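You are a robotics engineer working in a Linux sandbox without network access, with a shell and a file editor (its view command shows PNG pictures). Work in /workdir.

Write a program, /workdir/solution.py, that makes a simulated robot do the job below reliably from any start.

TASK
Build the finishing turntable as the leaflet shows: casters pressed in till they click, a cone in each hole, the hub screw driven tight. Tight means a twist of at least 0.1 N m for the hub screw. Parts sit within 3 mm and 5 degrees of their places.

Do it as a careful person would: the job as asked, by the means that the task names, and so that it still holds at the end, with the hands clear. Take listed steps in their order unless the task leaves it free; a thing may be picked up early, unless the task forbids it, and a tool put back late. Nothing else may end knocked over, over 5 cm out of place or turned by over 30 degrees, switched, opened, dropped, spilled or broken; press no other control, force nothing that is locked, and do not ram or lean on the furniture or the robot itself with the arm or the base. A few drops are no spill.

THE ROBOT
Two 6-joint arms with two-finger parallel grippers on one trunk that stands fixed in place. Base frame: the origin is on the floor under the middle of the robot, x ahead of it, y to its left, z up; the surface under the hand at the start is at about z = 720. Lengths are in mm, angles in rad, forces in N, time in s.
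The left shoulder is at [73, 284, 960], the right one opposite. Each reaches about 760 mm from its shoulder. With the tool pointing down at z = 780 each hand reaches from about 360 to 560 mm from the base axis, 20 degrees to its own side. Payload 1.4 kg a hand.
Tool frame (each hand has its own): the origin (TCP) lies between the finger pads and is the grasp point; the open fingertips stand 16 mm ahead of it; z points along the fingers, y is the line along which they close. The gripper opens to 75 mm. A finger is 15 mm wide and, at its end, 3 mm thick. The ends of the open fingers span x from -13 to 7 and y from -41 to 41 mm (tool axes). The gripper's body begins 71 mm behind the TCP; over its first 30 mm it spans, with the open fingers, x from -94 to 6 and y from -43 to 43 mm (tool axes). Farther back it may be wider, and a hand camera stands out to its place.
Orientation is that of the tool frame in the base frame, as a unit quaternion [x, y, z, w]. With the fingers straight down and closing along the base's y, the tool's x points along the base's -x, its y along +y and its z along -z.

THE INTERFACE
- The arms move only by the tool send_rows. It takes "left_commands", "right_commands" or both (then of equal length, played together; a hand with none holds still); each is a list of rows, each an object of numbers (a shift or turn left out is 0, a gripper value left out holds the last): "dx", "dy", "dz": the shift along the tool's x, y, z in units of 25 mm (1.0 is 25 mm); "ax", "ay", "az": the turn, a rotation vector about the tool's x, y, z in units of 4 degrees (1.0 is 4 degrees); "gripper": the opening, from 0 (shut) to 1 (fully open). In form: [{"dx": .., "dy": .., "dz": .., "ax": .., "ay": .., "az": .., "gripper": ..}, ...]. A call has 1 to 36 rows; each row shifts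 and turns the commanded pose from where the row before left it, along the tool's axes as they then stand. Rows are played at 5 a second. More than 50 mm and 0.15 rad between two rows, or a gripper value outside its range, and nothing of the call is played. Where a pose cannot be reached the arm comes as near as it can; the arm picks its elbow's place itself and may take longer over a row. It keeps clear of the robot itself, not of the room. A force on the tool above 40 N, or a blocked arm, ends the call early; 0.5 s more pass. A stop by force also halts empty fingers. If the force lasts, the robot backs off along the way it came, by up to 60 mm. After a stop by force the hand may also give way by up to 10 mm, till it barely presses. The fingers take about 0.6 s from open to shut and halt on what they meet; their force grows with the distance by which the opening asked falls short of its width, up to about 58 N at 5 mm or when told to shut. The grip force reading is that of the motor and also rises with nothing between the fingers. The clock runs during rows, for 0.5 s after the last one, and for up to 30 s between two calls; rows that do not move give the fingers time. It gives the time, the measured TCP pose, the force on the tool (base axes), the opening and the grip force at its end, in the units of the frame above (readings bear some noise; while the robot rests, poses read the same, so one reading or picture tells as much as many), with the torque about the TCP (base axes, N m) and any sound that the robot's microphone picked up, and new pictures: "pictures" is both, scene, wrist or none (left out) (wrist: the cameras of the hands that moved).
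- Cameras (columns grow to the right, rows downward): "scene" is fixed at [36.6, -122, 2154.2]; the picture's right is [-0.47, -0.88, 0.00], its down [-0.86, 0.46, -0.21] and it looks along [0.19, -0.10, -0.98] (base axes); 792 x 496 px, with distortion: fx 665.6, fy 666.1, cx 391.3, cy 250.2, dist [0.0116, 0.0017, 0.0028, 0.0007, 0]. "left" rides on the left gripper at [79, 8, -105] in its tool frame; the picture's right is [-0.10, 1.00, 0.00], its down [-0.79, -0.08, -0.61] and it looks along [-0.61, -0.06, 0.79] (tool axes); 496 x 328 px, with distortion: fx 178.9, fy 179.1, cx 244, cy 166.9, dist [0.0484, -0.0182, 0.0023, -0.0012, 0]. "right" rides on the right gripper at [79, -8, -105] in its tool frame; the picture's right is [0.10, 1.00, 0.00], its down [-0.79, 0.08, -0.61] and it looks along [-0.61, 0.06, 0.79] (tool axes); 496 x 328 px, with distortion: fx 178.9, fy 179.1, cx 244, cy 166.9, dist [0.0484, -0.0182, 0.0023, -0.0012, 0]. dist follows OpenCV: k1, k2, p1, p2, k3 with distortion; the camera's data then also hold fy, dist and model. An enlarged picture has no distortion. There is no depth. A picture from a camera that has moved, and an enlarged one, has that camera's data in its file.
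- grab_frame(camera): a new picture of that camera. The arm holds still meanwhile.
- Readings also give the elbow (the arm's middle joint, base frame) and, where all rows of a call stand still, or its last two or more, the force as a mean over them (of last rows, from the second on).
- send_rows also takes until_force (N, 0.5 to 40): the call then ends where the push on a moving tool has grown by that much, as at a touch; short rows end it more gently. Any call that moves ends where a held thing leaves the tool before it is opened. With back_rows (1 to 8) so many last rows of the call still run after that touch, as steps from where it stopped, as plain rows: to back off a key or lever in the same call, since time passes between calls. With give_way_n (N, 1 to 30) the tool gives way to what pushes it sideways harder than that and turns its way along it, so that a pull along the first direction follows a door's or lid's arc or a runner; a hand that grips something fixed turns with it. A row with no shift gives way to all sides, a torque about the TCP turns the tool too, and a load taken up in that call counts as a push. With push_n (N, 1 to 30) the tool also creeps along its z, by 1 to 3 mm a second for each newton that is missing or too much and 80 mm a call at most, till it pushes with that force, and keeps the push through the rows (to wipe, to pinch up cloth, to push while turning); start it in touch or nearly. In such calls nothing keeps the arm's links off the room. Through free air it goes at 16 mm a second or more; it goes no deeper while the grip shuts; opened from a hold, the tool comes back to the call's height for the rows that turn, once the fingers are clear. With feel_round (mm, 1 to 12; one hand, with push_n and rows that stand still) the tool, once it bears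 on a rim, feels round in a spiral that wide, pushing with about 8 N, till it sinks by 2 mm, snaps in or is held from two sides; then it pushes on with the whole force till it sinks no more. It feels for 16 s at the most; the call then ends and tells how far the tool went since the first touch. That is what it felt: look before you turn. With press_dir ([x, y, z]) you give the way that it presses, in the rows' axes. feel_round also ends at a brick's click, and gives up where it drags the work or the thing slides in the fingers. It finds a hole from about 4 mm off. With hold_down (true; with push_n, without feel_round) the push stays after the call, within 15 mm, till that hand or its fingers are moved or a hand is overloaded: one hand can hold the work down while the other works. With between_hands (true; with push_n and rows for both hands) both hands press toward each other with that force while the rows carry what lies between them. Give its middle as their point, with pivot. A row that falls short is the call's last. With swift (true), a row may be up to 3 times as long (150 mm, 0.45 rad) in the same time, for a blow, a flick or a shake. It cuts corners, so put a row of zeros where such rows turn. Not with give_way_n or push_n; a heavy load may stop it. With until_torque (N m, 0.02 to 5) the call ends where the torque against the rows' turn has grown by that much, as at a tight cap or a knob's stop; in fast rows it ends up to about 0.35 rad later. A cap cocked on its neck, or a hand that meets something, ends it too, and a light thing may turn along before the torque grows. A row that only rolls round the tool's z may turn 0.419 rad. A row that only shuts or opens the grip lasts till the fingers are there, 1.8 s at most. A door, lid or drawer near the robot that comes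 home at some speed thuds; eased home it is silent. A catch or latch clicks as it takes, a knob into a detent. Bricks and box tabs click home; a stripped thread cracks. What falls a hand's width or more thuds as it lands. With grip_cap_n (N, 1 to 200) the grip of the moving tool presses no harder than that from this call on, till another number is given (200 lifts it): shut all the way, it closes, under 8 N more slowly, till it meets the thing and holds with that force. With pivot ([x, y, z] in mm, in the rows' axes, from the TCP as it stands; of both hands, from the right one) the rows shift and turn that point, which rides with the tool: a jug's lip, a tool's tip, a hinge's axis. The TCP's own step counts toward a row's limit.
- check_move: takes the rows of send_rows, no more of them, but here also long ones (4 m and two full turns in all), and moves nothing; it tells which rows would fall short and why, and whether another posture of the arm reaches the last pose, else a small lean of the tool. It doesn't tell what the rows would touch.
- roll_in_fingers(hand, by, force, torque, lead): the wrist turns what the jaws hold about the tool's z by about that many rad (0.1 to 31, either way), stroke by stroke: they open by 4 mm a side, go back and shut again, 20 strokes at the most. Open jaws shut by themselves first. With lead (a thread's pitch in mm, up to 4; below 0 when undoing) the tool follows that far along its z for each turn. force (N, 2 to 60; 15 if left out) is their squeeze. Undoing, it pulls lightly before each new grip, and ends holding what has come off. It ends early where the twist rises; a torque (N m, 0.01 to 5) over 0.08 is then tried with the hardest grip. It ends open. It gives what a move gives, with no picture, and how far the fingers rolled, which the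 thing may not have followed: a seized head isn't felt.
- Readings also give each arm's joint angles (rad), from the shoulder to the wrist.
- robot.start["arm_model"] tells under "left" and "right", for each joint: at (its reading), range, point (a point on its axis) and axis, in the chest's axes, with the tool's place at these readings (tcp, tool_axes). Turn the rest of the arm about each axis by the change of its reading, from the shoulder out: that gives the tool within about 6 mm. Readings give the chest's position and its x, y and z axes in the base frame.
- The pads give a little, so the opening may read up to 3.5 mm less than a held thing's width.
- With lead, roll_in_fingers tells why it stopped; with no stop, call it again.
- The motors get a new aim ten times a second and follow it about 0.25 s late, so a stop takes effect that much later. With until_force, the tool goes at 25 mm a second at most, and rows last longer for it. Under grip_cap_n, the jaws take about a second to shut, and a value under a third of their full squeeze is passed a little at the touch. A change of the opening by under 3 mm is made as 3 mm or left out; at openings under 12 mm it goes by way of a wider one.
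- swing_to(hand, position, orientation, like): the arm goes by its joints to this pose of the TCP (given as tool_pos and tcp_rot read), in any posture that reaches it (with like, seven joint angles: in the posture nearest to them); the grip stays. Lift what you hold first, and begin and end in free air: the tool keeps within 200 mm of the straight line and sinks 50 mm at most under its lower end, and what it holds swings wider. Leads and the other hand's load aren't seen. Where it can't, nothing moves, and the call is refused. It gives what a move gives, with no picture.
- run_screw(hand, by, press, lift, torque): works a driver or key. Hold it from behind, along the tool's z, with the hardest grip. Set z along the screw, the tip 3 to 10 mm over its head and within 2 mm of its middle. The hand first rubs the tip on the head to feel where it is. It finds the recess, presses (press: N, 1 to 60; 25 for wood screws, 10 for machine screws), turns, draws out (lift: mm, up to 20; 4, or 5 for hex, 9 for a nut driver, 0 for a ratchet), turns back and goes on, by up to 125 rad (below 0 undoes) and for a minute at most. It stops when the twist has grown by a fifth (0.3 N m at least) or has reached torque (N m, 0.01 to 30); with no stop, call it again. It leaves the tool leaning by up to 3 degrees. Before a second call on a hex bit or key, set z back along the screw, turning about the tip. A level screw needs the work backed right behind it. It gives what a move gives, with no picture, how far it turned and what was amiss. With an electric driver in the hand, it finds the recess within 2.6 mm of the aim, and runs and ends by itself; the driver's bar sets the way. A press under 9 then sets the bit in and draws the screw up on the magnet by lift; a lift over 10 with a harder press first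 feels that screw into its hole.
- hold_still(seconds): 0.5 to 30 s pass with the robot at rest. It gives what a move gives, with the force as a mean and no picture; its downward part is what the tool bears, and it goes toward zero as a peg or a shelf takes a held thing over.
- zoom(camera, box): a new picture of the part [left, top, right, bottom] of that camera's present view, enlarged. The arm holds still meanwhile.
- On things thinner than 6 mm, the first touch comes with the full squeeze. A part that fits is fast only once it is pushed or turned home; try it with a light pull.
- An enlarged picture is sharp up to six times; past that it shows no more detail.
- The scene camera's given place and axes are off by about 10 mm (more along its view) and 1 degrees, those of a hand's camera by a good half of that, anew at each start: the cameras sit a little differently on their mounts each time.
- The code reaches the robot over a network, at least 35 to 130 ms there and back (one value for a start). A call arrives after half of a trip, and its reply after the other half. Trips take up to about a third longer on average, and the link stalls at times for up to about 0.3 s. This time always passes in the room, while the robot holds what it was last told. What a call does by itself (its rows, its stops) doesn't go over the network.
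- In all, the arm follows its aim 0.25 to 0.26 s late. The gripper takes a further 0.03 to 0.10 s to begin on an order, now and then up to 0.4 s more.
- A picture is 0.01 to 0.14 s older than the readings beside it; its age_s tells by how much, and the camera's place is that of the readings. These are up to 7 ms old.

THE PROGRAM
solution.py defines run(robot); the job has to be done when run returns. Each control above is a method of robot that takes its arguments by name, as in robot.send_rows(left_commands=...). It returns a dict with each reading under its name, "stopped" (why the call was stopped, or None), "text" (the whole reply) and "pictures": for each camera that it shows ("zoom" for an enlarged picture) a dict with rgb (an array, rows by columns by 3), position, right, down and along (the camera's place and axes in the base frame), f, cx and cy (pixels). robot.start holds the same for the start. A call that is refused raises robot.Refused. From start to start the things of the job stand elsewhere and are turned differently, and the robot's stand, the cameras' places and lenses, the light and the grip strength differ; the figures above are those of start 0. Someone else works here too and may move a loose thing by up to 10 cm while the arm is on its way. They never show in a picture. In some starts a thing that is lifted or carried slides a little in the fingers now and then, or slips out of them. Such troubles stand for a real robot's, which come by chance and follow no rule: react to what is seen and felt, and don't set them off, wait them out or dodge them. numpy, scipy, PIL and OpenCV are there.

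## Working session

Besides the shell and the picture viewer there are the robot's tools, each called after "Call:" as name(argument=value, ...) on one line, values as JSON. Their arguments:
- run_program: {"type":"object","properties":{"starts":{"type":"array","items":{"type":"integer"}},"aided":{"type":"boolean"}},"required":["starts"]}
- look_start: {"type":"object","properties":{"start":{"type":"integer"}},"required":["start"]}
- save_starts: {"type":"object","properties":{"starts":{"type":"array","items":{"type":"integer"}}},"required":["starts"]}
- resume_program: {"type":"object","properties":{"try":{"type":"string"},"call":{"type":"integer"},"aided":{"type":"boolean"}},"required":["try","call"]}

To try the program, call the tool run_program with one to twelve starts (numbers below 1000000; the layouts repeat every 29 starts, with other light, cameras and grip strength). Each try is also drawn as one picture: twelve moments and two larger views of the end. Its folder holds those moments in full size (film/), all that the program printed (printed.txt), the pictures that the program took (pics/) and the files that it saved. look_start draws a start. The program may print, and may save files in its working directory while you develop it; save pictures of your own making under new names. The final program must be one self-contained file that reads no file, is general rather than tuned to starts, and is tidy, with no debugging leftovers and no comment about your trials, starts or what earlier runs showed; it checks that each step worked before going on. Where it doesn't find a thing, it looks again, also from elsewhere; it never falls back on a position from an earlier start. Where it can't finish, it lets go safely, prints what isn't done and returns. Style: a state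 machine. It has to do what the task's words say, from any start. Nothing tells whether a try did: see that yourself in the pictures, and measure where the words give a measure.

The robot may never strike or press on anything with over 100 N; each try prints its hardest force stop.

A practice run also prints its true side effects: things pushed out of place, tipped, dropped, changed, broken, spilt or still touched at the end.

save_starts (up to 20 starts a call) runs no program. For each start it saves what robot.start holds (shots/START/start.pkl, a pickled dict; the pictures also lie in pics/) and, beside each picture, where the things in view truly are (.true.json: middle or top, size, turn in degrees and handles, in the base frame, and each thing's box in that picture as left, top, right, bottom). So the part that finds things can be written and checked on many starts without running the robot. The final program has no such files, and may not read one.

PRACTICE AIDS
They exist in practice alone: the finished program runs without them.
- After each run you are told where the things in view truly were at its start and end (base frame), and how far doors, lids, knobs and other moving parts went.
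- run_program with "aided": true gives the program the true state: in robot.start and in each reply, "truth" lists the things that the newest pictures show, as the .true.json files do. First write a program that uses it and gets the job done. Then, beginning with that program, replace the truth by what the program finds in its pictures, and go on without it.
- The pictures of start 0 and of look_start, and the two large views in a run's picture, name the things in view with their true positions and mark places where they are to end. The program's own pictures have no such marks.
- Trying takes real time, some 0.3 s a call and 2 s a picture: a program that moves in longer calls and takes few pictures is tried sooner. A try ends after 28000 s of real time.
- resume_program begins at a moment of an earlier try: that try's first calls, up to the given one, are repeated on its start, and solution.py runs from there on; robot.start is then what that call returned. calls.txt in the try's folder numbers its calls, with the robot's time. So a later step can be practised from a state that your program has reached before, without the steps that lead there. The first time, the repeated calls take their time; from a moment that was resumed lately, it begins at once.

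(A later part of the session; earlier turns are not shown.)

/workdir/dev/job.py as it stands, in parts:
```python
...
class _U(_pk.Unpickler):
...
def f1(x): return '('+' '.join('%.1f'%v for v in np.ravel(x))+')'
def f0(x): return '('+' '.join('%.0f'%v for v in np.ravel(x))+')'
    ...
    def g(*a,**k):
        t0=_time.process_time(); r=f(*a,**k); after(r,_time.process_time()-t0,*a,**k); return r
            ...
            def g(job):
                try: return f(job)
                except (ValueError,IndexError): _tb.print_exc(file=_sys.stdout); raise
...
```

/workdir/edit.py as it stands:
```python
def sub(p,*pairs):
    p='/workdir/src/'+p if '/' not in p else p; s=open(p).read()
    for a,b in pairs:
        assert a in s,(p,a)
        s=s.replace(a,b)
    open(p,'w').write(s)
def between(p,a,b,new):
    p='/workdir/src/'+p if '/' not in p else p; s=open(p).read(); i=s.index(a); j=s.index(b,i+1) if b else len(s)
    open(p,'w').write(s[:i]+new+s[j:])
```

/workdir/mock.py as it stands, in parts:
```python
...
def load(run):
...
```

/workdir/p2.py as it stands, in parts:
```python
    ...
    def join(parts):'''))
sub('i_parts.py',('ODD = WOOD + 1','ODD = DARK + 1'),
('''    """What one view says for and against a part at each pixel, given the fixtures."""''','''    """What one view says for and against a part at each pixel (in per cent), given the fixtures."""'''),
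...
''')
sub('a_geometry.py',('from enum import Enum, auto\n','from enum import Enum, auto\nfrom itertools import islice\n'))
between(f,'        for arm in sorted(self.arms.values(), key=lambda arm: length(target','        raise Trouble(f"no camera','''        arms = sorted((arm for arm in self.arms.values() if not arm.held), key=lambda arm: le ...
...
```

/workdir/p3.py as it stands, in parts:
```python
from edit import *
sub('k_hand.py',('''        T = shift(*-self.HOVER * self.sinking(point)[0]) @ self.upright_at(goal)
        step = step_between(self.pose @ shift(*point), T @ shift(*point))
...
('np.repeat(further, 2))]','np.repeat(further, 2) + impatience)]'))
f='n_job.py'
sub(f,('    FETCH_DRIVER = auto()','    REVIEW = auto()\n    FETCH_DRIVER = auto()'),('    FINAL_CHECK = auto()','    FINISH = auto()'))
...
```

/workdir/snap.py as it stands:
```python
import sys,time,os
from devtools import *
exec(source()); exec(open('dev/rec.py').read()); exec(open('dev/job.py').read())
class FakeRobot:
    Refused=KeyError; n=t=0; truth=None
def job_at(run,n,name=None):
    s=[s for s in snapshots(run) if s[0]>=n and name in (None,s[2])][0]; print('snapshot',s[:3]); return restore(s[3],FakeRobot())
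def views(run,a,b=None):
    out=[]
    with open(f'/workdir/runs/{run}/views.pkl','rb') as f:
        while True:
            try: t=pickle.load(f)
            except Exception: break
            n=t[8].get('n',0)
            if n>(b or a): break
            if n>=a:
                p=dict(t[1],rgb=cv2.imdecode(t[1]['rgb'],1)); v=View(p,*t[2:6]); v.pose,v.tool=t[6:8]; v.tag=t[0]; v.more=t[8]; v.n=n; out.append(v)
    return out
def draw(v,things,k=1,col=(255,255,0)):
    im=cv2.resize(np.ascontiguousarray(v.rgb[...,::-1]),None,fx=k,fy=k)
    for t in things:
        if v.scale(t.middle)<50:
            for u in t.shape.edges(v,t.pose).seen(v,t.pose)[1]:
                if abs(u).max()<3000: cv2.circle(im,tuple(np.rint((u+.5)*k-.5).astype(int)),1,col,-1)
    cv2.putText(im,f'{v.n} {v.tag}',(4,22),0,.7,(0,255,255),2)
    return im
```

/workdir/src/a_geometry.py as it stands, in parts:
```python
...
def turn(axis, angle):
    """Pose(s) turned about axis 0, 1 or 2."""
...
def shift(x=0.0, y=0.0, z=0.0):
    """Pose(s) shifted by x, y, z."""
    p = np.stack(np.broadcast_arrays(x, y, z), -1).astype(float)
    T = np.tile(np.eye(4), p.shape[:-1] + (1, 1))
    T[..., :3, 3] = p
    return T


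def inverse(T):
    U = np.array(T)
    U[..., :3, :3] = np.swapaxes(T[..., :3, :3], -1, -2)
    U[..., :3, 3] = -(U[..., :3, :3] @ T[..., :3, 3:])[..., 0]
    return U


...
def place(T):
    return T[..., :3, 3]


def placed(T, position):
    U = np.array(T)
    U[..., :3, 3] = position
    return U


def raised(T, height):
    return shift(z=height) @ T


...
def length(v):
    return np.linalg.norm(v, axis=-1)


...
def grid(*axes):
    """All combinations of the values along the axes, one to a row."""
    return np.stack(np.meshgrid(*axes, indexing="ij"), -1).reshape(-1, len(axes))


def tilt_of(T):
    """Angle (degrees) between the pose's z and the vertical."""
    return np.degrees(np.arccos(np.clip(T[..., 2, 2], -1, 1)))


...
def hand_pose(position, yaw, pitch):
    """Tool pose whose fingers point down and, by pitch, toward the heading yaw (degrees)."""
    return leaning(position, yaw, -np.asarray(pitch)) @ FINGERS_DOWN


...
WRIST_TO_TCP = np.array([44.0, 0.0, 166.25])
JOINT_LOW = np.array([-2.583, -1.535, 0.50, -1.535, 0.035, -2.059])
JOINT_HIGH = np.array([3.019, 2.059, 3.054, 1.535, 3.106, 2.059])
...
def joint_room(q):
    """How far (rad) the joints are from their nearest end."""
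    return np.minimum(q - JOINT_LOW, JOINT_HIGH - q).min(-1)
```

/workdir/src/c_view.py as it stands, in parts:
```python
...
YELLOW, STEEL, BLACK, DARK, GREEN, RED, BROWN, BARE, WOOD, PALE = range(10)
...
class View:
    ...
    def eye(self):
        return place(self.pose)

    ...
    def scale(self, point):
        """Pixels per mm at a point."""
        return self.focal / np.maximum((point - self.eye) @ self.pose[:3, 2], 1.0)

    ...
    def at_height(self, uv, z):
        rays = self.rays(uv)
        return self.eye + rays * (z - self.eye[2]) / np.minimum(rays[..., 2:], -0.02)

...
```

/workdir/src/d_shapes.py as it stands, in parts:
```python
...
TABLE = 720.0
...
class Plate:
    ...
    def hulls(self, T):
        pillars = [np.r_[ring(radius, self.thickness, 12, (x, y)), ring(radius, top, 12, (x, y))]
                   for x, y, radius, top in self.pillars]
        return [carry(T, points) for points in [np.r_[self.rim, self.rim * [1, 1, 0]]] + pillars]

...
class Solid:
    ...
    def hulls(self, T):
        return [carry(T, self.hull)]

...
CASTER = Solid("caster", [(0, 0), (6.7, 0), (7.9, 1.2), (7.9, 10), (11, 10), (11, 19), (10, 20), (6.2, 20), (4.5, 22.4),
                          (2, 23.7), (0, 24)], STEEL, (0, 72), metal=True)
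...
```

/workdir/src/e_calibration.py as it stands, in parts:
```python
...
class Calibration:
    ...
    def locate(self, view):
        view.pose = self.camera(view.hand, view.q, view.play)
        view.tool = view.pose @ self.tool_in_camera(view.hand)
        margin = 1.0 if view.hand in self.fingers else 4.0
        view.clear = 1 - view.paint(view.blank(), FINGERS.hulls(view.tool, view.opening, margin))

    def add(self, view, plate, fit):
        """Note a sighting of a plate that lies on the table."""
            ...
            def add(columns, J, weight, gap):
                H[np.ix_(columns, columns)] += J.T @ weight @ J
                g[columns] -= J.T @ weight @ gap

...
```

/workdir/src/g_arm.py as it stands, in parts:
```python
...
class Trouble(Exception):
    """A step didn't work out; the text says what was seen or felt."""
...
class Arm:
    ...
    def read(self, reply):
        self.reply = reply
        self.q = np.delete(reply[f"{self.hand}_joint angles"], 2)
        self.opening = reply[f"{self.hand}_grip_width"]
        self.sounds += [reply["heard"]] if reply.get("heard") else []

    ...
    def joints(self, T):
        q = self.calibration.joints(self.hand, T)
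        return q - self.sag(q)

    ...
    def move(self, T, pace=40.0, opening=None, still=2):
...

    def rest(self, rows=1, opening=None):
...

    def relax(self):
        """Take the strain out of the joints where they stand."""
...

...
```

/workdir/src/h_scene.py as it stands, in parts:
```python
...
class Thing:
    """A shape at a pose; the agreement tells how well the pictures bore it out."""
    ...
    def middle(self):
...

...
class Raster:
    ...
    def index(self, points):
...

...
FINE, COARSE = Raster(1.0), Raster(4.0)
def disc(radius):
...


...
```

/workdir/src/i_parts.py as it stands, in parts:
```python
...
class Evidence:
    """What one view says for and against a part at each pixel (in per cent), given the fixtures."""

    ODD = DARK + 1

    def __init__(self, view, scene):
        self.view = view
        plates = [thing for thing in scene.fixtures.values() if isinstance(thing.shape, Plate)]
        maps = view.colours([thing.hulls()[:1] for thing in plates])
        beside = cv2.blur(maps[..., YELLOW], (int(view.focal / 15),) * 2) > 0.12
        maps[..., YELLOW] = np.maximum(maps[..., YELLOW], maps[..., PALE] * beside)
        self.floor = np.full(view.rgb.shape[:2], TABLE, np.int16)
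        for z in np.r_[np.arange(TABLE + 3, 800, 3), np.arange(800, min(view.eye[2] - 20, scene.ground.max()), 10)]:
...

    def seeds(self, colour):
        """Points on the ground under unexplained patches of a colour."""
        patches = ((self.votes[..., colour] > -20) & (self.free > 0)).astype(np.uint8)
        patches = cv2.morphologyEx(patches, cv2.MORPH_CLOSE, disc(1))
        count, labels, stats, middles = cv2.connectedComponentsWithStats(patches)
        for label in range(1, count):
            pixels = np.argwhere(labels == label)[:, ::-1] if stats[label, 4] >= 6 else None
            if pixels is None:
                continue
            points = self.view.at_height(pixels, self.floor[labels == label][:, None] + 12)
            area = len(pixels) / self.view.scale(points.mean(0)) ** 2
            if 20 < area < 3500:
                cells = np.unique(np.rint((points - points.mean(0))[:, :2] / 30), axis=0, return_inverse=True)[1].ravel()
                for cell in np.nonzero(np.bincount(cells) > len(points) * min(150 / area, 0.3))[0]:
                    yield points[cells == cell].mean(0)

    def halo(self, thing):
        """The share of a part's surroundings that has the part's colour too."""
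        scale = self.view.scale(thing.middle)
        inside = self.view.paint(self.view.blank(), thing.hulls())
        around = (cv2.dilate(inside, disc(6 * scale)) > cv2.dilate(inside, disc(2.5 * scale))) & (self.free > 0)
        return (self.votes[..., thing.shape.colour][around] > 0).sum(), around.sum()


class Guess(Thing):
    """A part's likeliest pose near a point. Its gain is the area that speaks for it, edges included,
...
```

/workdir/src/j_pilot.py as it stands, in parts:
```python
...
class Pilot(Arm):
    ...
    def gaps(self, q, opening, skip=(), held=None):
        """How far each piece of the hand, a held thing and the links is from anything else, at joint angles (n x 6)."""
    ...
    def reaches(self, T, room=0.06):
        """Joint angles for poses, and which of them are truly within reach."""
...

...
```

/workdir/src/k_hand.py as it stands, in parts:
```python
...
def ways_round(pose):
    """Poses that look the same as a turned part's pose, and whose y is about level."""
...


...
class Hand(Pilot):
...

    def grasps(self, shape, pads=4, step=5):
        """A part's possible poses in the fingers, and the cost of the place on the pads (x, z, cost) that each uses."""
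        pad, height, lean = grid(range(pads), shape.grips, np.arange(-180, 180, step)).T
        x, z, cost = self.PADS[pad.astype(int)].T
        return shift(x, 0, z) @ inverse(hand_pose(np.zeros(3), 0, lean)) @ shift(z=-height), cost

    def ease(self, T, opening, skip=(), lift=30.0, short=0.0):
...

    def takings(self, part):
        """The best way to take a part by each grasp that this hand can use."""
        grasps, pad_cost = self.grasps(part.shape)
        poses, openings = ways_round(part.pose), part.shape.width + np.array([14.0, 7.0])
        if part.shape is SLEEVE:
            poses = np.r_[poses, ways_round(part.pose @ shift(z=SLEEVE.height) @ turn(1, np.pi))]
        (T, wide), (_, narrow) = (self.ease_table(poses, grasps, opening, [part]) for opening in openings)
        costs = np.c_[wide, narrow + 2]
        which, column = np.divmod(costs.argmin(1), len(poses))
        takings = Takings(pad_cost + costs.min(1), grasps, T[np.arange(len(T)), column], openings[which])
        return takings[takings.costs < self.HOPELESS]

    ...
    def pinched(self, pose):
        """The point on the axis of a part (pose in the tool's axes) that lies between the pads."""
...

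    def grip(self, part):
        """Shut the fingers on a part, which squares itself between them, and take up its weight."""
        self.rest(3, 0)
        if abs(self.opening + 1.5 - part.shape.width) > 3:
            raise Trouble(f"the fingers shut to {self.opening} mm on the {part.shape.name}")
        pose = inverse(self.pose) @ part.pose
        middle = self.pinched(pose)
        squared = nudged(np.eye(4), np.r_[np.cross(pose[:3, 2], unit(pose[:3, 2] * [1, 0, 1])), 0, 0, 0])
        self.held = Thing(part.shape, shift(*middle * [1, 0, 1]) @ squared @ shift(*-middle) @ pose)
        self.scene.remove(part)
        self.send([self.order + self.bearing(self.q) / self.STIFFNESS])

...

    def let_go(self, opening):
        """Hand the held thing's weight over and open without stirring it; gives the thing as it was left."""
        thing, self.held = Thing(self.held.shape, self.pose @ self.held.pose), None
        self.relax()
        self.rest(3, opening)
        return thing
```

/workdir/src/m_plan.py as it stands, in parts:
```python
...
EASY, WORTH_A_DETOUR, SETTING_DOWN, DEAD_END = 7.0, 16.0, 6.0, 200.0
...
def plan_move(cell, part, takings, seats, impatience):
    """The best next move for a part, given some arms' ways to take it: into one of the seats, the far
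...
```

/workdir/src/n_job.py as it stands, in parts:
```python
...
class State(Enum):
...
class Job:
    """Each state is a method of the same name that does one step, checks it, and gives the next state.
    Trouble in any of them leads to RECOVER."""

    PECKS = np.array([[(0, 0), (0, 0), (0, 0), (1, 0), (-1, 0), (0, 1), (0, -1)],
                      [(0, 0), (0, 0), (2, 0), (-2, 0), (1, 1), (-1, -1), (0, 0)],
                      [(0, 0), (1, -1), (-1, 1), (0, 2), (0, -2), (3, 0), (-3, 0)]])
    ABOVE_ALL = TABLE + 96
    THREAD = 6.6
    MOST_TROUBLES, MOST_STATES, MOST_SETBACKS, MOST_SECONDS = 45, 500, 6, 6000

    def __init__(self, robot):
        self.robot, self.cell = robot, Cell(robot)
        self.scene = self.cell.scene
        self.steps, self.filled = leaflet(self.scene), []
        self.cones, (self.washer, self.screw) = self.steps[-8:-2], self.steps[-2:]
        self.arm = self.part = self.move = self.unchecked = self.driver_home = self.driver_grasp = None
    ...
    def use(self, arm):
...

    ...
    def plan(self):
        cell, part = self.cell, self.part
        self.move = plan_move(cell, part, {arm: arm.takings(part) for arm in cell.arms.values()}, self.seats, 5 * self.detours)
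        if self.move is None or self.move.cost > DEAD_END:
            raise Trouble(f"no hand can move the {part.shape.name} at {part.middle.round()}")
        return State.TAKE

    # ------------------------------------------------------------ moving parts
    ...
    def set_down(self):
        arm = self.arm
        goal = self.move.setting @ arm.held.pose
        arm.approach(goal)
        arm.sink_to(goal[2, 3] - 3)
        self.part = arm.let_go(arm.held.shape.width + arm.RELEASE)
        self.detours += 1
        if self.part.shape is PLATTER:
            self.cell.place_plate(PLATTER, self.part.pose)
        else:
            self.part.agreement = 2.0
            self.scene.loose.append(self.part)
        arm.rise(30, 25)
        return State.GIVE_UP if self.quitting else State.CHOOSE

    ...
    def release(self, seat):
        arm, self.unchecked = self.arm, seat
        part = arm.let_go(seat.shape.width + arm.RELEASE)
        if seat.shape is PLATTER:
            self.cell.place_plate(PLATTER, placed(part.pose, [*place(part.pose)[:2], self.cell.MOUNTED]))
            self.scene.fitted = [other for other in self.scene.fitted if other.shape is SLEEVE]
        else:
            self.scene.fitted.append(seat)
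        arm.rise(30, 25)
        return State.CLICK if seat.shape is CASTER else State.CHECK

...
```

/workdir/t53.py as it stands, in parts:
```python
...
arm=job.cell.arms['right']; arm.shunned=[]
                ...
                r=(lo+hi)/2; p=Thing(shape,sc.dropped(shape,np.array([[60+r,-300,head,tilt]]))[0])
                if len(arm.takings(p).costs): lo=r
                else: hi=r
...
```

```bash
cd /workdir && cat > e1.py <<'EOF'
from edit import *
sub('k_hand.py',('''    def takings(self, part):
        """The best way to take a part by each grasp that this hand can use."""
        grasps, pad_cost = self.grasps(part.shape)
        poses, openings = ways_round(part.pose), part.shape.width + np.array([14.0, 7.0])
''','''    def takings(self, part, twists):
        """The best way to take a part by each grasp that this hand can use. A part that lies twisted to the
        fingers (degrees) needs a wider opening, and turns as they shut."""
        grasps, pad_cost = self.grasps(part.shape)
        grasps = (turn(2, np.radians(twists))[:, None] @ grasps).reshape(-1, 4, 4)
        pad_cost = np.add.outer(np.abs(twists) / 6, pad_cost).ravel()
        poses, openings = ways_round(part.pose), part.shape.width + np.array([14.0, 7.0]) + 0.4 * max(twists)
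'''),
('''        if abs(self.opening + 1.5 - part.shape.width) > 3:
            raise Trouble(f"the fingers shut to {self.opening} mm on the {part.shape.name}")
        pose = inverse(self.pose) @ part.pose
''','''        pose, width = inverse(self.pose) @ part.pose, part.shape.width
        span = np.ptp(part.shape.hulls(pose)[0][:, 1]) if isinstance(part.shape, Solid) else width
        if not width - 4.5 < self.opening < max(width + 1.5, span - 2):
            raise Trouble(f"the fingers shut to {self.opening} mm on the {part.shape.name}")
'''),
('''    def let_go(self, opening):
        """Hand the held thing's weight over and open without stirring it; gives the thing as it was left."""
        thing, self.held = Thing(self.held.shape, self.pose @ self.held.pose), None
        self.relax()
        self.rest(3, opening)
''','''    def let_go(self, room=RELEASE):
        """Hand the held thing's weight over and open by some room without stirring it; gives the thing as it was left."""
        thing, self.held = Thing(self.held.shape, self.pose @ self.held.pose), None
        self.relax()
        self.rest(3, max(thing.shape.width, self.opening) + room)
'''))
sub('n_job.py',("arm.let_go(arm.held.shape.width + arm.RELEASE)","arm.let_go()"),("arm.let_go(seat.shape.width + arm.RELEASE)","arm.let_go()"),
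('''        self.move = plan_move(cell, part, {arm: arm.takings(part) for arm in cell.arms.values()}, self.seats, 5 * self.detours)
        if self.move is None or self.move.cost > DEAD_END:
            raise Trouble(f"no hand can move the {part.shape.name} at {part.middle.round()}")
        return State.TAKE
''','''        for twists in self.TWISTS:
            self.move = plan_move(cell, part, {arm: arm.takings(part, twists) for arm in cell.arms.values()}, self.seats, 5 * self.detours)
            if self.move and self.move.cost < DEAD_END:
                return State.TAKE
        raise Trouble(f"no hand can move the {part.shape.name} at {part.middle.round()}")
'''),
("    ABOVE_ALL = TABLE + 96\n","    TWISTS = ([0], [-45, -33, -22, -11, 11, 22, 33, 45])\n    ABOVE_ALL = TABLE + 96\n"))
EOF
python e1.py; sed -i 's/arm.takings(p)/arm.takings(p,Job.TWISTS[1])/' t53.py; time python t53.py
```

```text
snapshot (62, 98.6, 'EXAMINE')
caster 0 [717]
caster 72 [705, 701, 648, 689, 711]
cone 0 [714]
cone 38 [711, 720, 636, 680, 708]
cone 115 [720, 686, 648, 695, 705]
sleeve 0 [733]
sleeve 90 [714, 701, 645, 701, 714]
washer 0 [648]
washer 90 [720, 701, 651, 701, 720]
washer 180 [648]
screw 81 [686, 680, 611, 683, 695]
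screw 180 [580]
real	0m34.396s
user	0m33.801s
sys	0m0.615s
```

```bash
cd /workdir && cat > e1.py <<'EOF'
from edit import *
sub('k_hand.py',('''        grasps, pad_cost = self.grasps(part.shape)
        grasps = (turn(2, np.radians(twists))[:, None] @ grasps).reshape(-1, 4, 4)
        pad_cost = np.add.outer(np.abs(twists) / 6, pad_cost).ravel()
''','''        grasps, pad_cost = self.grasps(part.shape, twists=twists)
'''),
('''    def grasps(self, shape, pads=4, step=5):
        """A part's possible poses in the fingers, and the cost of the place on the pads (x, z, cost) that each uses."""
        pad, height, lean = grid(range(pads), shape.grips, np.arange(-180, 180, step)).T
        x, z, cost = self.PADS[pad.astype(int)].T
        return shift(x, 0, z) @ inverse(hand_pose(np.zeros(3), 0, lean)) @ shift(z=-height), cost
''','''    def grasps(self, shape, pads=4, step=5, twists=(0,)):
        """A part's possible poses in the fingers, and their costs by twist and by the place on the pads (x, z, cost)."""
        pad, height, lean, twist = grid(range(pads), shape.grips, np.arange(-180, 180, step), twists).T
        x, z, cost = self.PADS[pad.astype(int)].T
        poses = shift(x, 0, z) @ inverse(hand_pose(np.zeros(3), 0, lean)) @ turn(0, np.radians(twist)) @ shift(z=-height)
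        return poses, cost + abs(twist) / 6
'''))
EOF
python e1.py; time python t53.py
```

```text
snapshot (62, 98.6, 'EXAMINE')
caster 0 [714]
caster 72 [701, 705, 695, 714, 717]
cone 0 [711]
cone 38 [711, 717, 705, 701, 708]
cone 115 [711, 714, 689, 701, 701]
sleeve 0 [736]
sleeve 90 [714, 714, 680, 714, 714]
washer 0 [580]
washer 90 [714, 717, 698, 717, 714]
washer 180 [580]
screw 81 [683, 689, 658, 701, 692]
screw 180 [580]
real	0m33.215s
user	0m32.891s
sys	0m0.496s
```

```bash
cd /workdir && cat > t54.py <<'EOF'
exec(open('snap.py').read())
import pickle
st=pickle.load(open('runs/014_start0/log.pkl','rb'))[2]; print([j['range'] for j in st['arm_model']['right']['joints']] if 'joints' in st['arm_model']['right'] else st['arm_model']['right'])
job=job_at('031_start26',339,'PLAN'); part=job.part; arm=job.cell.arms['right']; print(part.middle)
JOINT_LOW[2]=float(sys.argv[1])
for dr in (0,4,8,12,16):
    p=Thing(part.shape,shift(dr)@part.pose); job.scene.loose=[p]
    tk=arm.takings(p,Job.TWISTS[1])
    for k in np.argsort(tk.costs)[:2]:
        T=tk.poses[k]; q=arm.joints(T[None]); g=arm.gaps(q,tk.openings[k],[p])[0]
        print(dr,'cost %.0f slant %.0f y %.2f gap %.1f #%d'%(tk.costs[k],180-tilt_of(T),T[2,1],g.min(),g.argmin()),f1(q*10),tk.openings[k],f1(arm.pinched(tk.grasps[k])),'tw %.0f'%np.degrees(np.arcsin(tk.grasps[k][1,2])))
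EOF
python t54.py 0.5 | cut -c1-600; python t54.py 0.36 | tail -n +4
```

```text
{'at': [-0.01606, -0.15027, 0.0, 1.99613, 1.29695, 1.55875, -0.03613], 'range': [[-2.58309, 3.01942], [-1.53589, 2.05949], [0.0, 0.0], [0.03491, 3.05433], [-1.53589, 1.53589], [0.03491, 3.10669], [-2.05949, 2.05949]], 'point': [[60.0, -300.0, -40.9], [80.0, -300.3, 0.0], [80.0, -300.3, 0.0], [40.5, -299.7, 261.0], [292.5, -303.7, 252.2], [332.0, -304.4, 178.2], [292.4, -303.3, 142.9]], 'axis': [[0.0, 0.0, 1.0], [0.0161, 0.9999, 0.0], [0.0, 0.0, 0.0], [0.0161, 0.9999, 0.0], [0.0161, 0.9999, 0.0], [-0.9999, 0.0161, 0.0011], [-0.0009, 0.012, -0.9999]], 'slides': [False, False, False, False, False
snapshot (340, 586.1, 'PLAN')
[ 757.81 -141.45  732.24]
```

```bash
cd /workdir && cat > t54.py <<'EOF'
exec(open('snap.py').read())
job=job_at('031_start26',339,'PLAN'); part=job.part; arm=job.cell.arms['right']; print(part.middle,tilt_of(part.pose))
JOINT_LOW[2]=float(sys.argv[1])
print(job.scene.clutter[COARSE.index(part.middle+grid([-120,-80,-40,0,40],[-40,0,40],[0]))].reshape(5,3).round().tolist(),[ (t.shape.name,f0(t.middle)) for t in [*job.scene.loose,*job.scene.fixtures.values()] if length(t.middle-part.middle)<260])
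for dr in (0,8,16):
    p=Thing(part.shape,shift(dr)@part.pose); job.scene.loose=[x for x in job.scene.loose if x is not part]
    grasps,pad=arm.grasps(p.shape,twists=[-45,-33,-22,-11,0,11,22,33,45]); poses=ways_round(p.pose); T=(poses@inverse(grasps)[:,None]).reshape(-1,4,4); G=np.repeat(grasps,len(poses),0)
    ok=(T[:,2,2]<-0.2)&(abs(T[:,2,1])<0.8); T=T[ok]; G=G[ok]
    q,fine=arm.reaches(T,0.05); T,q,G=T[fine],q[fine],G[fine]
    if not len(T): continue
    g=arm.gaps(q,46,list(job.scene.arms.values())); sl=180-tilt_of(T); lift=arm.reaches(raised(T,30),0.03)[1]
    for k in np.argsort(-g.min(1))[:4]: print(dr,'slant %.0f y %.2f gap %.1f #%d/%d J3 %.2f room %.2f lift %d'%(sl[k],T[k,2,1],g[k].min(),g[k].argmin(),g.shape[1],q[k,2],joint_room(q[k]),lift[k]),'tw %.0f'%np.degrees(np.arcsin(G[k][1,2])))
EOF
python t54.py 0.5 | cut -c1-600; python t54.py 0.36 | tail -n +4
```

```text
snapshot (340, 586.1, 'PLAN')
[ 757.81 -141.45  732.24] 0.05632821196763161
[[720.0, 720.0, 720.0], [720.0, 720.0, 720.0], [720.0, 720.0, 720.0], [720.0, 720.0, 720.0], [720.0, 720.0, 720.0]] [('cone', '(513 -219 752)'), ('cone', '(644 -266 745)'), ('caster', '(758 -141 732)'), ('driver block', '(609 -109 755)'), ('driver', '(608 -109 846)')]
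0 slant 56 y -0.19 gap -3.5 #111/127 J3 0.57 room 0.07 lift 1 tw -11
0 slant 55 y 0.00 gap -4.6 #118/127 J3 0.55 room 0.05 lift 1 tw 0
0 slant 56 y -0.19 gap -4.6 #118/127 J3 0.59 room 0.09 lift 1 tw -11
0 slant 50 y 0.71 gap -5.4 #0/127 J3 0.68 room 0.18 lift 1 tw 45
8 slant 48 y 0.71 gap -3.7 #0/127 J3 0.58 room 0.08 lift 1 tw 45
8 slant 47 y 0.71 gap -3.7 #107/127 J3 0.60 room 0.10 lift 1 tw 45
8 slant 46 y 0.71 gap -3.8 #107/127 J3 0.59 room 0.09 lift 1 tw 45
8 slant 46 y 0.71 gap -3.8 #107/127 J3 0.58 room 0.08 lift 1 tw 45
16 slant 50 y 0.71 gap -3.8 #0/127 J3 0.69 room 0.11 lift 1 tw 45
16 slant 48 y 0.71 gap -3.9 #112/127 J3 0.63 room 0.09 lift 1 tw 45
16 slant 48 y 0.71 gap -4.4 #0/127 J3 0.64 room 0.09 lift 1 tw 45
16 slant 50 y 0.71 gap -4.7 #0/127 J3 0.69 room 0.11 lift 1 tw 45
0 slant 55 y 0.00 gap -2.2 #118/127 J3 0.52 room 0.16 lift 1 tw 0
0 slant 56 y -0.19 gap -3.5 #111/127 J3 0.57 room 0.21 lift 1 tw -11
0 slant 46 y 0.71 gap -3.8 #0/127 J3 0.44 room 0.08 lift 1 tw 45
0 slant 46 y 0.71 gap -4.0 #0/127 J3 0.44 room 0.08 lift 1 tw 45
8 slant 57 y -0.54 gap -2.7 #101/127 J3 0.53 room 0.17 lift 1 tw -33
8 slant 57 y -0.54 gap -2.9 #7/127 J3 0.49 room 0.13 lift 1 tw -33
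8 slant 57 y -0.54 gap -3.0 #106/127 J3 0.54 room 0.18 lift 1 tw -33
8 slant 57 y -0.54 gap -3.4 #7/127 J3 0.53 room 0.17 lift 1 tw -33
16 slant 58 y -0.37 gap -2.5 #118/127 J3 0.44 room 0.08 lift 1 tw -22
16 slant 50 y 0.71 gap -3.8 #0/127 J3 0.69 room 0.11 lift 1 tw 45
16 slant 48 y 0.71 gap -3.9 #112/127 J3 0.63 room 0.09 lift 1 tw 45
16 slant 48 y 0.71 gap -4.4 #0/127 J3 0.64 room 0.09 lift 1 tw 45
```

```bash
cd /workdir && cat > e1.py <<'EOF'
from edit import *
sub('a_geometry.py',("-1.535, 0.50, -1.535","-1.535, 0.42, -1.535"))
sub('k_hand.py',("    def takings(self, part, twists):","    def takings(self, part, desperate):"),
('''        """The best way to take a part by each grasp that this hand can use. A part that lies twisted to the
        fingers (degrees) needs a wider opening, and turns as they shut."""
''','''        """The best way to take a part by each grasp that this hand can use. Desperate ways pass closer to other
        things, and may meet the part twisted, so that it turns as the fingers shut."""
        twists = np.arange(-44, 45, 11) if desperate else [0]
'''),
("        return takings[takings.costs < self.HOPELESS]","        return takings[takings.costs < self.HOPELESS * (2.2 if desperate else 1)]"))
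sub('n_job.py',("        for twists in self.TWISTS:\n            self.move = plan_move(cell, part, {arm: arm.takings(part, twists) for arm in cell.arms.values()}, self.seats, 5 * self.detours)",
"        for desperate in (False, True):\n            takings = {arm: arm.takings(part, desperate) for arm in cell.arms.values()}\n            self.move = plan_move(cell, part, takings, self.seats, 5 * self.detours)"),
("    TWISTS = ([0], [-45, -33, -22, -11, 11, 22, 33, 45])\n",""))
EOF
python e1.py; cat > t55.py <<'EOF'
exec(open('snap.py').read())
job=job_at(sys.argv[1],int(sys.argv[2]),'PLAN'); t0=time.time(); print(job.plan(),'%.1fs'%(time.time()-t0)); m=job.move; T=m.taking; arm=m.arm; q=arm.joints(T[None]); g=arm.gaps(q,m.opening,[job.part])[0]
print(f0(job.part.middle),'t%.0f'%tilt_of(job.part.pose),arm.hand,'cost %.0f slant %.0f y %.2f gap %.1f #%d'%(m.cost,180-tilt_of(T),T[2,1],g.min(),g.argmin()),f1(q*10),m.opening,f1(arm.pinched(m.grasp)),'tw %.0f'%np.degrees(np.arcsin(m.grasp[1,2])),m.seat,f0(place(m.setting)))
EOF
python t55.py 031_start26 339; grep -n "PLAN" runs/030_start19/out.txt | tail -2; python t55.py 030_start19 300 2>&1 | tail -3; sed -n 185,200p runs/030_start19/out.txt | cut -c1-150
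```

```text
snapshot (340, 586.1, 'PLAN')
State.TAKE 1.6s
(758 -141 732) t0 right cost 100 slant 56 y -0.19 gap -4.6 #118 (1.9 14.9 5.9 1.0 13.0 -4.4) 53.6 (-1.2 -0.0 12.7) tw -11 None (359 54 745)
    job=job_at(sys.argv[1],int(sys.argv[2]),'PLAN'); t0=time.time(); print(job.plan(),'%.1fs'%(time.time()-t0)); m=job.move; T=m.taking; arm=m.arm; q=arm.joints(T[None]); g=arm.gaps(q,m.opening,[job.part])[0]
  File "<string>", line 7, in job_at
IndexError: list index out of range
#359 534s cpu73 EXAMINE caster 11
    found 0s caster(712 -561 733)t0 a1.12 T(706 -560 732)t0
    plan 0s None
EXAMINE: no hand can move the caster at [ 712. -561.  733.]
#361 535s cpu74 RECOVER caster 11
#363 538s cpu74 CHOOSE caster 11
#363 538s cpu74 EXAMINE caster 11
    found 0s caster(710 -561 732)t0 a1.13 T(706 -560 732)t0
    plan 0s None
EXAMINE: no hand can move the caster at [ 710. -561.  732.]
#366 540s cpu74 RECOVER caster 11
#368 542s cpu74 CHOOSE caster 11
#368 542s cpu74 EXAMINE caster 11
    found 0s caster(712 -563 733)t0 a1.06 T(706 -560 732)t0
    plan 0s None
EXAMINE: no hand can move the caster at [ 712. -563.  733.]
```

```bash
cd /workdir && cat t42.py; cat t41.py; cat src/c_view.py | sed -n 1,125p
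```

```text
exec(open('snap.py').read())
from t41 import cases
# diagnose chosen EXAMINE cases: run:n
ims=[]
for spec in sys.argv[1:]:
    run,n=spec.split(':'); run=run if '_' in run else '030_start'+run
    for s,vs,T in cases(run):
        if s[0]!=int(n) and not any(v.n==int(n) for v in vs): continue
        job=restore(s[3],FakeRobot()); part=job.part; sc=job.scene
        for v in vs: job.cell.calibration.locate(v)
        ev=[Evidence(v,sc) for v in vs]
        print(spec,part.shape.name,f0(part.middle),'t%.0f'%tilt_of(part.pose),[ (t['centre'],t['tilt']) for t in T if NAMES.get(t['name']) is part.shape and length(t['centre'][:2]-part.middle[:2])<60],'crowded',sc.crowded[COARSE.index(part.middle)])
        best=[]
        for e in ev:
            for seed in e.seeds(part.shape.colour):
                if length((seed-part.middle)[:2])<45:
                    g=Guess(part.shape,seed,e.view.eye,sc,ev)
                    if g.gain:
                        per=[tuple(np.round(np.ravel(x.weigh(part.shape,g.pose[None])))) for x in g.evidence]
                        print('  seed',f0(seed),sc.crowded[COARSE.index(seed)],'->',f0(g.middle),'t%.0f h%.0f gain %.0f edge %.0f a%.2f'%(tilt_of(g.pose),heading_of(g.pose),g.gain,g.edge_gain,g.agreement),[f0(p) for p in per]); best.append(g)
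                    else: print('  seed',f0(seed),'none')
        g=sorted(best,key=lambda g:-g.gain)[:1]
        for v,e in zip(vs,ev):
            v.tag=run[9:]; ims.append(cv2.resize(draw(v,g),(392,260)))
            m=np.dstack([(e.votes[...,part.shape.colour].astype(int)+100)*1.27,(e.votes[...,e.ODD].astype(int)+10)*3,(1-e.free)*150]).astype(np.uint8); ims.append(cv2.resize(m,(392,260)))
        while len(ims)%4: ims.append(ims[0]*0)
        break
cv2.imwrite('view/a.png',np.vstack([np.hstack(ims[i:i+4]) for i in range(0,len(ims),4)]))
exec(open('snap.py').read())
import re
from t35 import calls
# re-run every EXAMINE of some runs and compare with the truth
def cases(run):
    S=list(snapshots(run)); C=dict(calls(run)); V=[v for v in views(run,60,9999) if v.tag=='EXAMINE']
    for s,nx in zip(S,S[1:]):
        vs=[v for v in V if s[0]<v.n<=nx[0]]
        if s[2]=='EXAMINE' and vs: yield s,vs,C[vs[-1].n][2].get('truth') or []
if __name__=='__main__':
  ims=[]; tot=bad=0
  for run in sys.argv[1].split(','):
    run=run if '_' in run else '030_start'+run; off=None
    for s,vs,T in cases(run):
        job=restore(s[3],FakeRobot()); part=job.part; sc=job.scene
        if off is None: off=place(sc.fixtures[BASE].pose)[:2]-next(t for n,c in calls(run) for t in c[2].get('truth') or [] if t['name']=='turntable base')['centre'][:2]
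        if part.shape is PLATTER or len(sys.argv)>2 and not re.search(sys.argv[2],part.shape.name): continue
        if len(vs)==1 and not os.environ.get('ALL') or part.middle[2]>770: continue
        for v in vs: job.cell.calibration.locate(v)
        T=[t for t in T if NAMES.get(t['name']) is part.shape and length(t['centre'][:2]+off-part.middle[:2])<35]
        found=[g for g in find_parts(sc,[Evidence(v,sc) for v in vs],job.wanted,part.middle,60,0.36) if g.shape is part.shape]
        g=min(found,key=lambda g:length(g.middle-part.middle),default=None); tot+=1
        if os.environ.get('ALL'): print(run,s[0],len(vs),part.shape.name,g and 't%.0f a%.2f s%.2f'%(tilt_of(g.pose),g.agreement,0),[t['tilt'] for t in T])
        if part.shape is SCREW: print(run,s[0],'screw',g and '%.2f'%g.agreement); continue
        t=min(T,key=lambda t:length(t['centre'][:2]+off-(g or part).middle[:2]),default=None)
        fold=lambda x:min(x,180-x) if part.shape is SLEEVE else x
        ok=(t is None and (g is None or length(g.middle-part.middle)>30)) or (t and g and abs(fold(tilt_of(g.pose))-fold(t['tilt']))<8 and g.agreement>.3)
        if not ok:
            bad+=1; print(run,s[0],part.shape.name,g and 't%.0f a%.2f s%.2f'%(tilt_of(g.pose),g.agreement,0),t and (t['centre'],t['tilt']))
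            for v in vs: v.tag=run[9:]; ims.append(cv2.resize(draw(v,found),(392,260)))
  print(tot,bad); ims=ims[:25]
  while len(ims)%5: ims.append(ims[0]*0)
  if ims: cv2.imwrite('view/a.png',np.vstack([np.hstack(ims[i:i+5]) for i in range(0,len(ims),5)]))
# ---------------------------------------------------------------- pictures and edge fitting

YELLOW, STEEL, BLACK, DARK, GREEN, RED, BROWN, BARE, WOOD, PALE = range(10)


def ramp(value, none, full):
    return np.clip((value - none) / (full - none), 0, 1)


def picture_pose(picture):
    axes = np.array([picture["right"], picture["down"], picture["along"]], float).T
    T = placed(np.eye(4), picture["position"])
    T[:3, :3] = Rotation.from_matrix(axes).as_matrix()
    return T


def sample(image, uv):
    """Bilinear samples of an image at pixel positions (... x 2)."""
    flat = np.asarray(uv, np.float32).reshape(-1, 2)
    count = len(flat)
    grid = np.zeros((-(-max(count, 1) // 1024) * 1024, 2), np.float32)
    grid[:count] = flat
    out = cv2.remap(image, grid.reshape(-1, 1024, 2), None, cv2.INTER_LINEAR, borderMode=cv2.BORDER_REPLICATE)
    return out.reshape((-1,) + image.shape[2:])[:count].reshape(np.shape(uv)[:-1] + image.shape[2:])


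class View:
    """One undistorted picture of a hand camera, with the arm's state when it was taken."""

    def __init__(self, picture, hand, q, play, opening):
        self.rgb = np.ascontiguousarray(picture["rgb"], np.uint8)
        self.focal, self.centre = float(picture["f"]), np.array([picture["cx"], picture["cy"]], float)
        self.size = np.array(self.rgb.shape[1::-1])
        self.hand, self.q, self.play, self.opening = hand, q, play, opening
        self.smooth = cv2.GaussianBlur(self.rgb.astype(np.float32), (0, 0), 0.7)
        self.clear = np.ones(self.rgb.shape[:2], np.uint8)
        self.pose = self.tool = None

    @property
    def eye(self):
        return place(self.pose)

    def project(self, points):
        local = (points - self.eye) @ self.pose[:3, :3]
        return local[..., :2] / np.maximum(local[..., 2:], 1.0) * self.focal + self.centre

    def scale(self, point):
        """Pixels per mm at a point."""
        return self.focal / np.maximum((point - self.eye) @ self.pose[:3, 2], 1.0)

    def rays(self, uv):
        flat = (np.asarray(uv, float) - self.centre) / self.focal
        return unit(np.concatenate([flat, np.ones_like(flat[..., :1])], -1) @ self.pose[:3, :3].T)

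    def at_height(self, uv, z):
        rays = self.rays(uv)
        return self.eye + rays * (z - self.eye[2]) / np.minimum(rays[..., 2:], -0.02)

    def open_at(self, uv, border=2):
        """Which pixel positions lie in the picture and are not hidden by the robot."""
        return ((uv > border) & (uv < self.size - 1 - border)).all(-1) & (self.clear[self.index(uv)] > 0)

    def index(self, uv):
        column, row = np.moveaxis(np.clip(uv + 0.5, 0, self.size - 1).astype(int), -1, 0)
        return row, column

    def paint(self, mask, hulls, value=1):
        """Fill the outlines of convex point sets into a mask."""
        for points in hulls:
            uv = np.clip(self.project(points), -5000, 5000)
            cv2.fillConvexPoly(mask, cv2.convexHull(np.round(uv * 8).astype(np.int32)), value, shift=3)
        return mask

    def colours(self, woods=()):
        """How far each pixel is of each colour of the kit. Woods are the outlines of wooden things,
        on which a grey or a pale yellow must be purer to count."""
        red, green, blue = np.moveaxis(self.smooth, -1, 0)
        warmth, richness = (red - blue) / (red + blue + 14), (green - blue) / (green + blue + 14)
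        limit, least = np.full((2,) + warmth.shape, 0.15, np.float32)
        for hulls in woods:
            inside = cv2.dilate(self.paint(self.blank(), hulls), np.ones((5, 5))) > 0
            if inside.sum() > 50:
                limit[inside] = np.clip(0.5 * np.median(warmth[inside]), 0.03, 0.15)
                least[inside] = np.clip(np.median(richness[inside]) + 0.08, 0.15, 0.3)
        grey = ramp(warmth - limit, 0.04, -0.04) * ramp((green - red) / (green + red + 14), 0.16, 0.10)
        brown = (warmth > 0.13) & (warmth < 0.62) & (green > 0.53 * red - 2) & (green < 0.88 * red)
        plain = brown & (warmth > 0.2) & (green < 0.8 * red)
        table = float(np.percentile(red[plain], 35)) if plain.sum() > 500 else 60.0
        yellow = ramp(richness, 0.36, 0.52) * ramp(green / (red + 1) + 0.6 * np.maximum(richness - 0.5, 0), 0.52, 0.62)
        maps = {YELLOW: yellow * ramp(green / (red + 1), 1.2, 1.05),
                STEEL: grey * ramp(green / table, 0.6, 1.2),
                BLACK: grey * ramp(green / table, 2.4, 1.5) * ramp(green / table, 0.08, 0.2),
                DARK: ramp(red / table, 1.0, 0.5),
                GREEN: ramp((green - red) / (green + red + 14), 0.12, 0.25) * ramp((green - blue) / (green + blue + 14), 0.08, 0.18),
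                RED: (red > 2.8 * np.maximum(green, blue)) & (red > 0.9 * table + 10),
                BROWN: brown & ((warmth < 0.5) | (red < 2.0 * table)),
                BARE: brown & (warmth > 0.17) & (green < 0.84 * red) & (red < 2.0 * table),
                WOOD: (warmth > 0.04) & (warmth < 0.55) & (green > 0.62 * red) & (red > 1.7 * table),
                PALE: ramp(richness - least, 0, 0.06) * ramp(abs(green / (red + 1) - 0.95), 0.15, 0.1)}
        return np.dstack([maps[key] for key in sorted(maps)]).astype(np.float32)

    def alone(self):
        """The same picture in its camera's own frame, with nothing masked."""
        other = copy.copy(self)
        other.pose, other.clear = np.eye(4), np.ones_like(self.clear)
        return other

    def from_frame(self, T):
        """The same picture with its camera placed in the axes of a pose."""
        other = copy.copy(self)
        other.pose = inverse(T) @ self.pose
        return other

    def without(self, hulls):
        """The same picture with these outlines masked."""
        other = copy.copy(self)
        other.clear = self.paint(self.clear.copy(), [hull for hull in hulls if self.scale(hull).max() < 50], 0)
        return other

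    def without_yellow(self):
        other = copy.copy(self)
        other.clear = self.clear * cv2.erode((self.colours()[..., YELLOW] < 0.5).astype(np.uint8), np.ones((5, 5)))
        return other

    def blank(self):
```

```bash
cd /workdir && cat > e1.py <<'EOF'
from edit import *
between('i_parts.py','    def seeds(self, colour):','    def halo','''    def seeds(self, colour):
        """Points on the ground under unexplained patches of a colour, or under what juts out from very broad ones."""
        patches = ((self.votes[..., colour] > -20) & (self.free > 0)).astype(np.uint8)
        pieces = list(self.pieces(cv2.morphologyEx(patches, cv2.MORPH_CLOSE, disc(1))))
        for patch, points, area in pieces[:]:
            if area > self.BROAD:
                radius = 16 * self.view.scale(np.median(points, axis=0))
                core = cv2.distanceTransform(patch, cv2.DIST_L2, 5) > radius
                pieces += self.pieces(patch * (cv2.distanceTransform(np.uint8(~core), cv2.DIST_L2, 5) > 1.1 * radius))
        for _, points, area in pieces:
            if 20 < area < self.BROAD:
                cells = np.unique(np.rint((points - points.mean(0))[:, :2] / 30), axis=0, return_inverse=True)[1].ravel()
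                for cell in np.nonzero(np.bincount(cells) > len(points) * min(150 / area, 0.3))[0]:
                    yield points[cells == cell].mean(0)

    def pieces(self, mask):
        """Each connected piece of a mask, with the points a little above the ground that it shows, and its area (mm2)."""
        count, labels, stats, _ = cv2.connectedComponentsWithStats(mask)
        for label in range(1, count):
            if stats[label, cv2.CC_STAT_AREA] >= 6:
                piece = labels == label
                points = self.view.at_height(np.argwhere(piece)[:, ::-1], self.floor[piece][:, None] + 12)
                yield np.uint8(piece), points, len(points) / self.view.scale(points.mean(0)) ** 2

''')
sub('i_parts.py',("    ODD = DARK + 1\n","    ODD, BROAD = DARK + 1, 3500\n"))
EOF
python e1.py; sed -n '/^#34[0-9]/,/^#36[0-9]/p' runs/031_start1/out.txt | cut -c1-150 | head -30; cat > t56.py <<'EOF'
exec(open('snap.py').read())
run,a,b=sys.argv[1],int(sys.argv[2]),int(sys.argv[3]); near=np.array([*map(float,sys.argv[4:6]),TABLE])
job=job_at(run,a); sc=job.scene; vs=views(run,a,b)
for v in vs: job.cell.calibration.locate(v)
ev=[Evidence(v,sc) for v in vs]
for e in ev:
    for seed in e.seeds(STEEL):
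        if length((seed-near)[:2])<40:
            g=Guess(CASTER,seed,e.view.eye,sc,ev); print(e.view.n,f0(seed),sc.crowded[COARSE.index(seed)],g.gain and (f0(g.middle),'t%.0f a%.2f'%(tilt_of(g.pose),g.agreement),sc.crowded[COARSE.index(g.middle)]))
print(sc.clutter[COARSE.index(near+grid(range(-24,25,8),range(-24,25,12),[0]))].reshape(7,5).round().astype(int)-720)
ims=[cv2.resize(draw(v,[Thing(CASTER,placed(np.eye(4),near))]),(392,260)) for v in vs][:12]
while len(ims)%4: ims.append(ims[0]*0)
cv2.imwrite('view/a.png',np.vstack([np.hstack(ims[i:i+4]) for i in range(0,len(ims),4)]))
EOF
python t56.py 031_start1 348 353 690 28
```

```text
#345 584s cpu119 SEARCH caster 11
    found 5s cone(567 -74 745)t0 a1.11 T(572 -78 743)t0; screw(554 -23 724)t81 a1.63 
#352 589s cpu125 CHOOSE caster 11
#352 589s cpu125 SEARCH caster 11
    found 5s cone(567 -75 745)t0 a1.17 T(572 -78 743)t0; screw(554 -23 724)t81 a1.65 
#359 599s cpu132 CHOOSE caster 11
#359 599s cpu132 SEARCH caster 11
    found 1s screw(552 -20 724)t81 a1.46 
#366 612s cpu133 CHOOSE caster 11
snapshot (352, 588.7, 'CHOOSE')
348 (679 28 732) False ('(679 32 733)', 't0 a0.95', np.False_)
350 (700 9 732) False ('(702 20 732)', 't0 a-0.43', np.True_)
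351 (684 27 732) False ('(679 32 733)', 't0 a0.96', np.False_)
352 (682 28 732) False ('(679 32 733)', 't0 a0.96', np.False_)
352 (703 28 732) True ('(696 25 732)', 't0 a0.02', np.False_)
[[ 0  0  0  0  0]
 [ 0  0  0  0  0]
 [ 0  0  0  0  0]
 [ 0  0  0  0  0]
 [53 53 53 53 53]
 [63 67 69 69 69]
 [79 80 85 85 85]]
```

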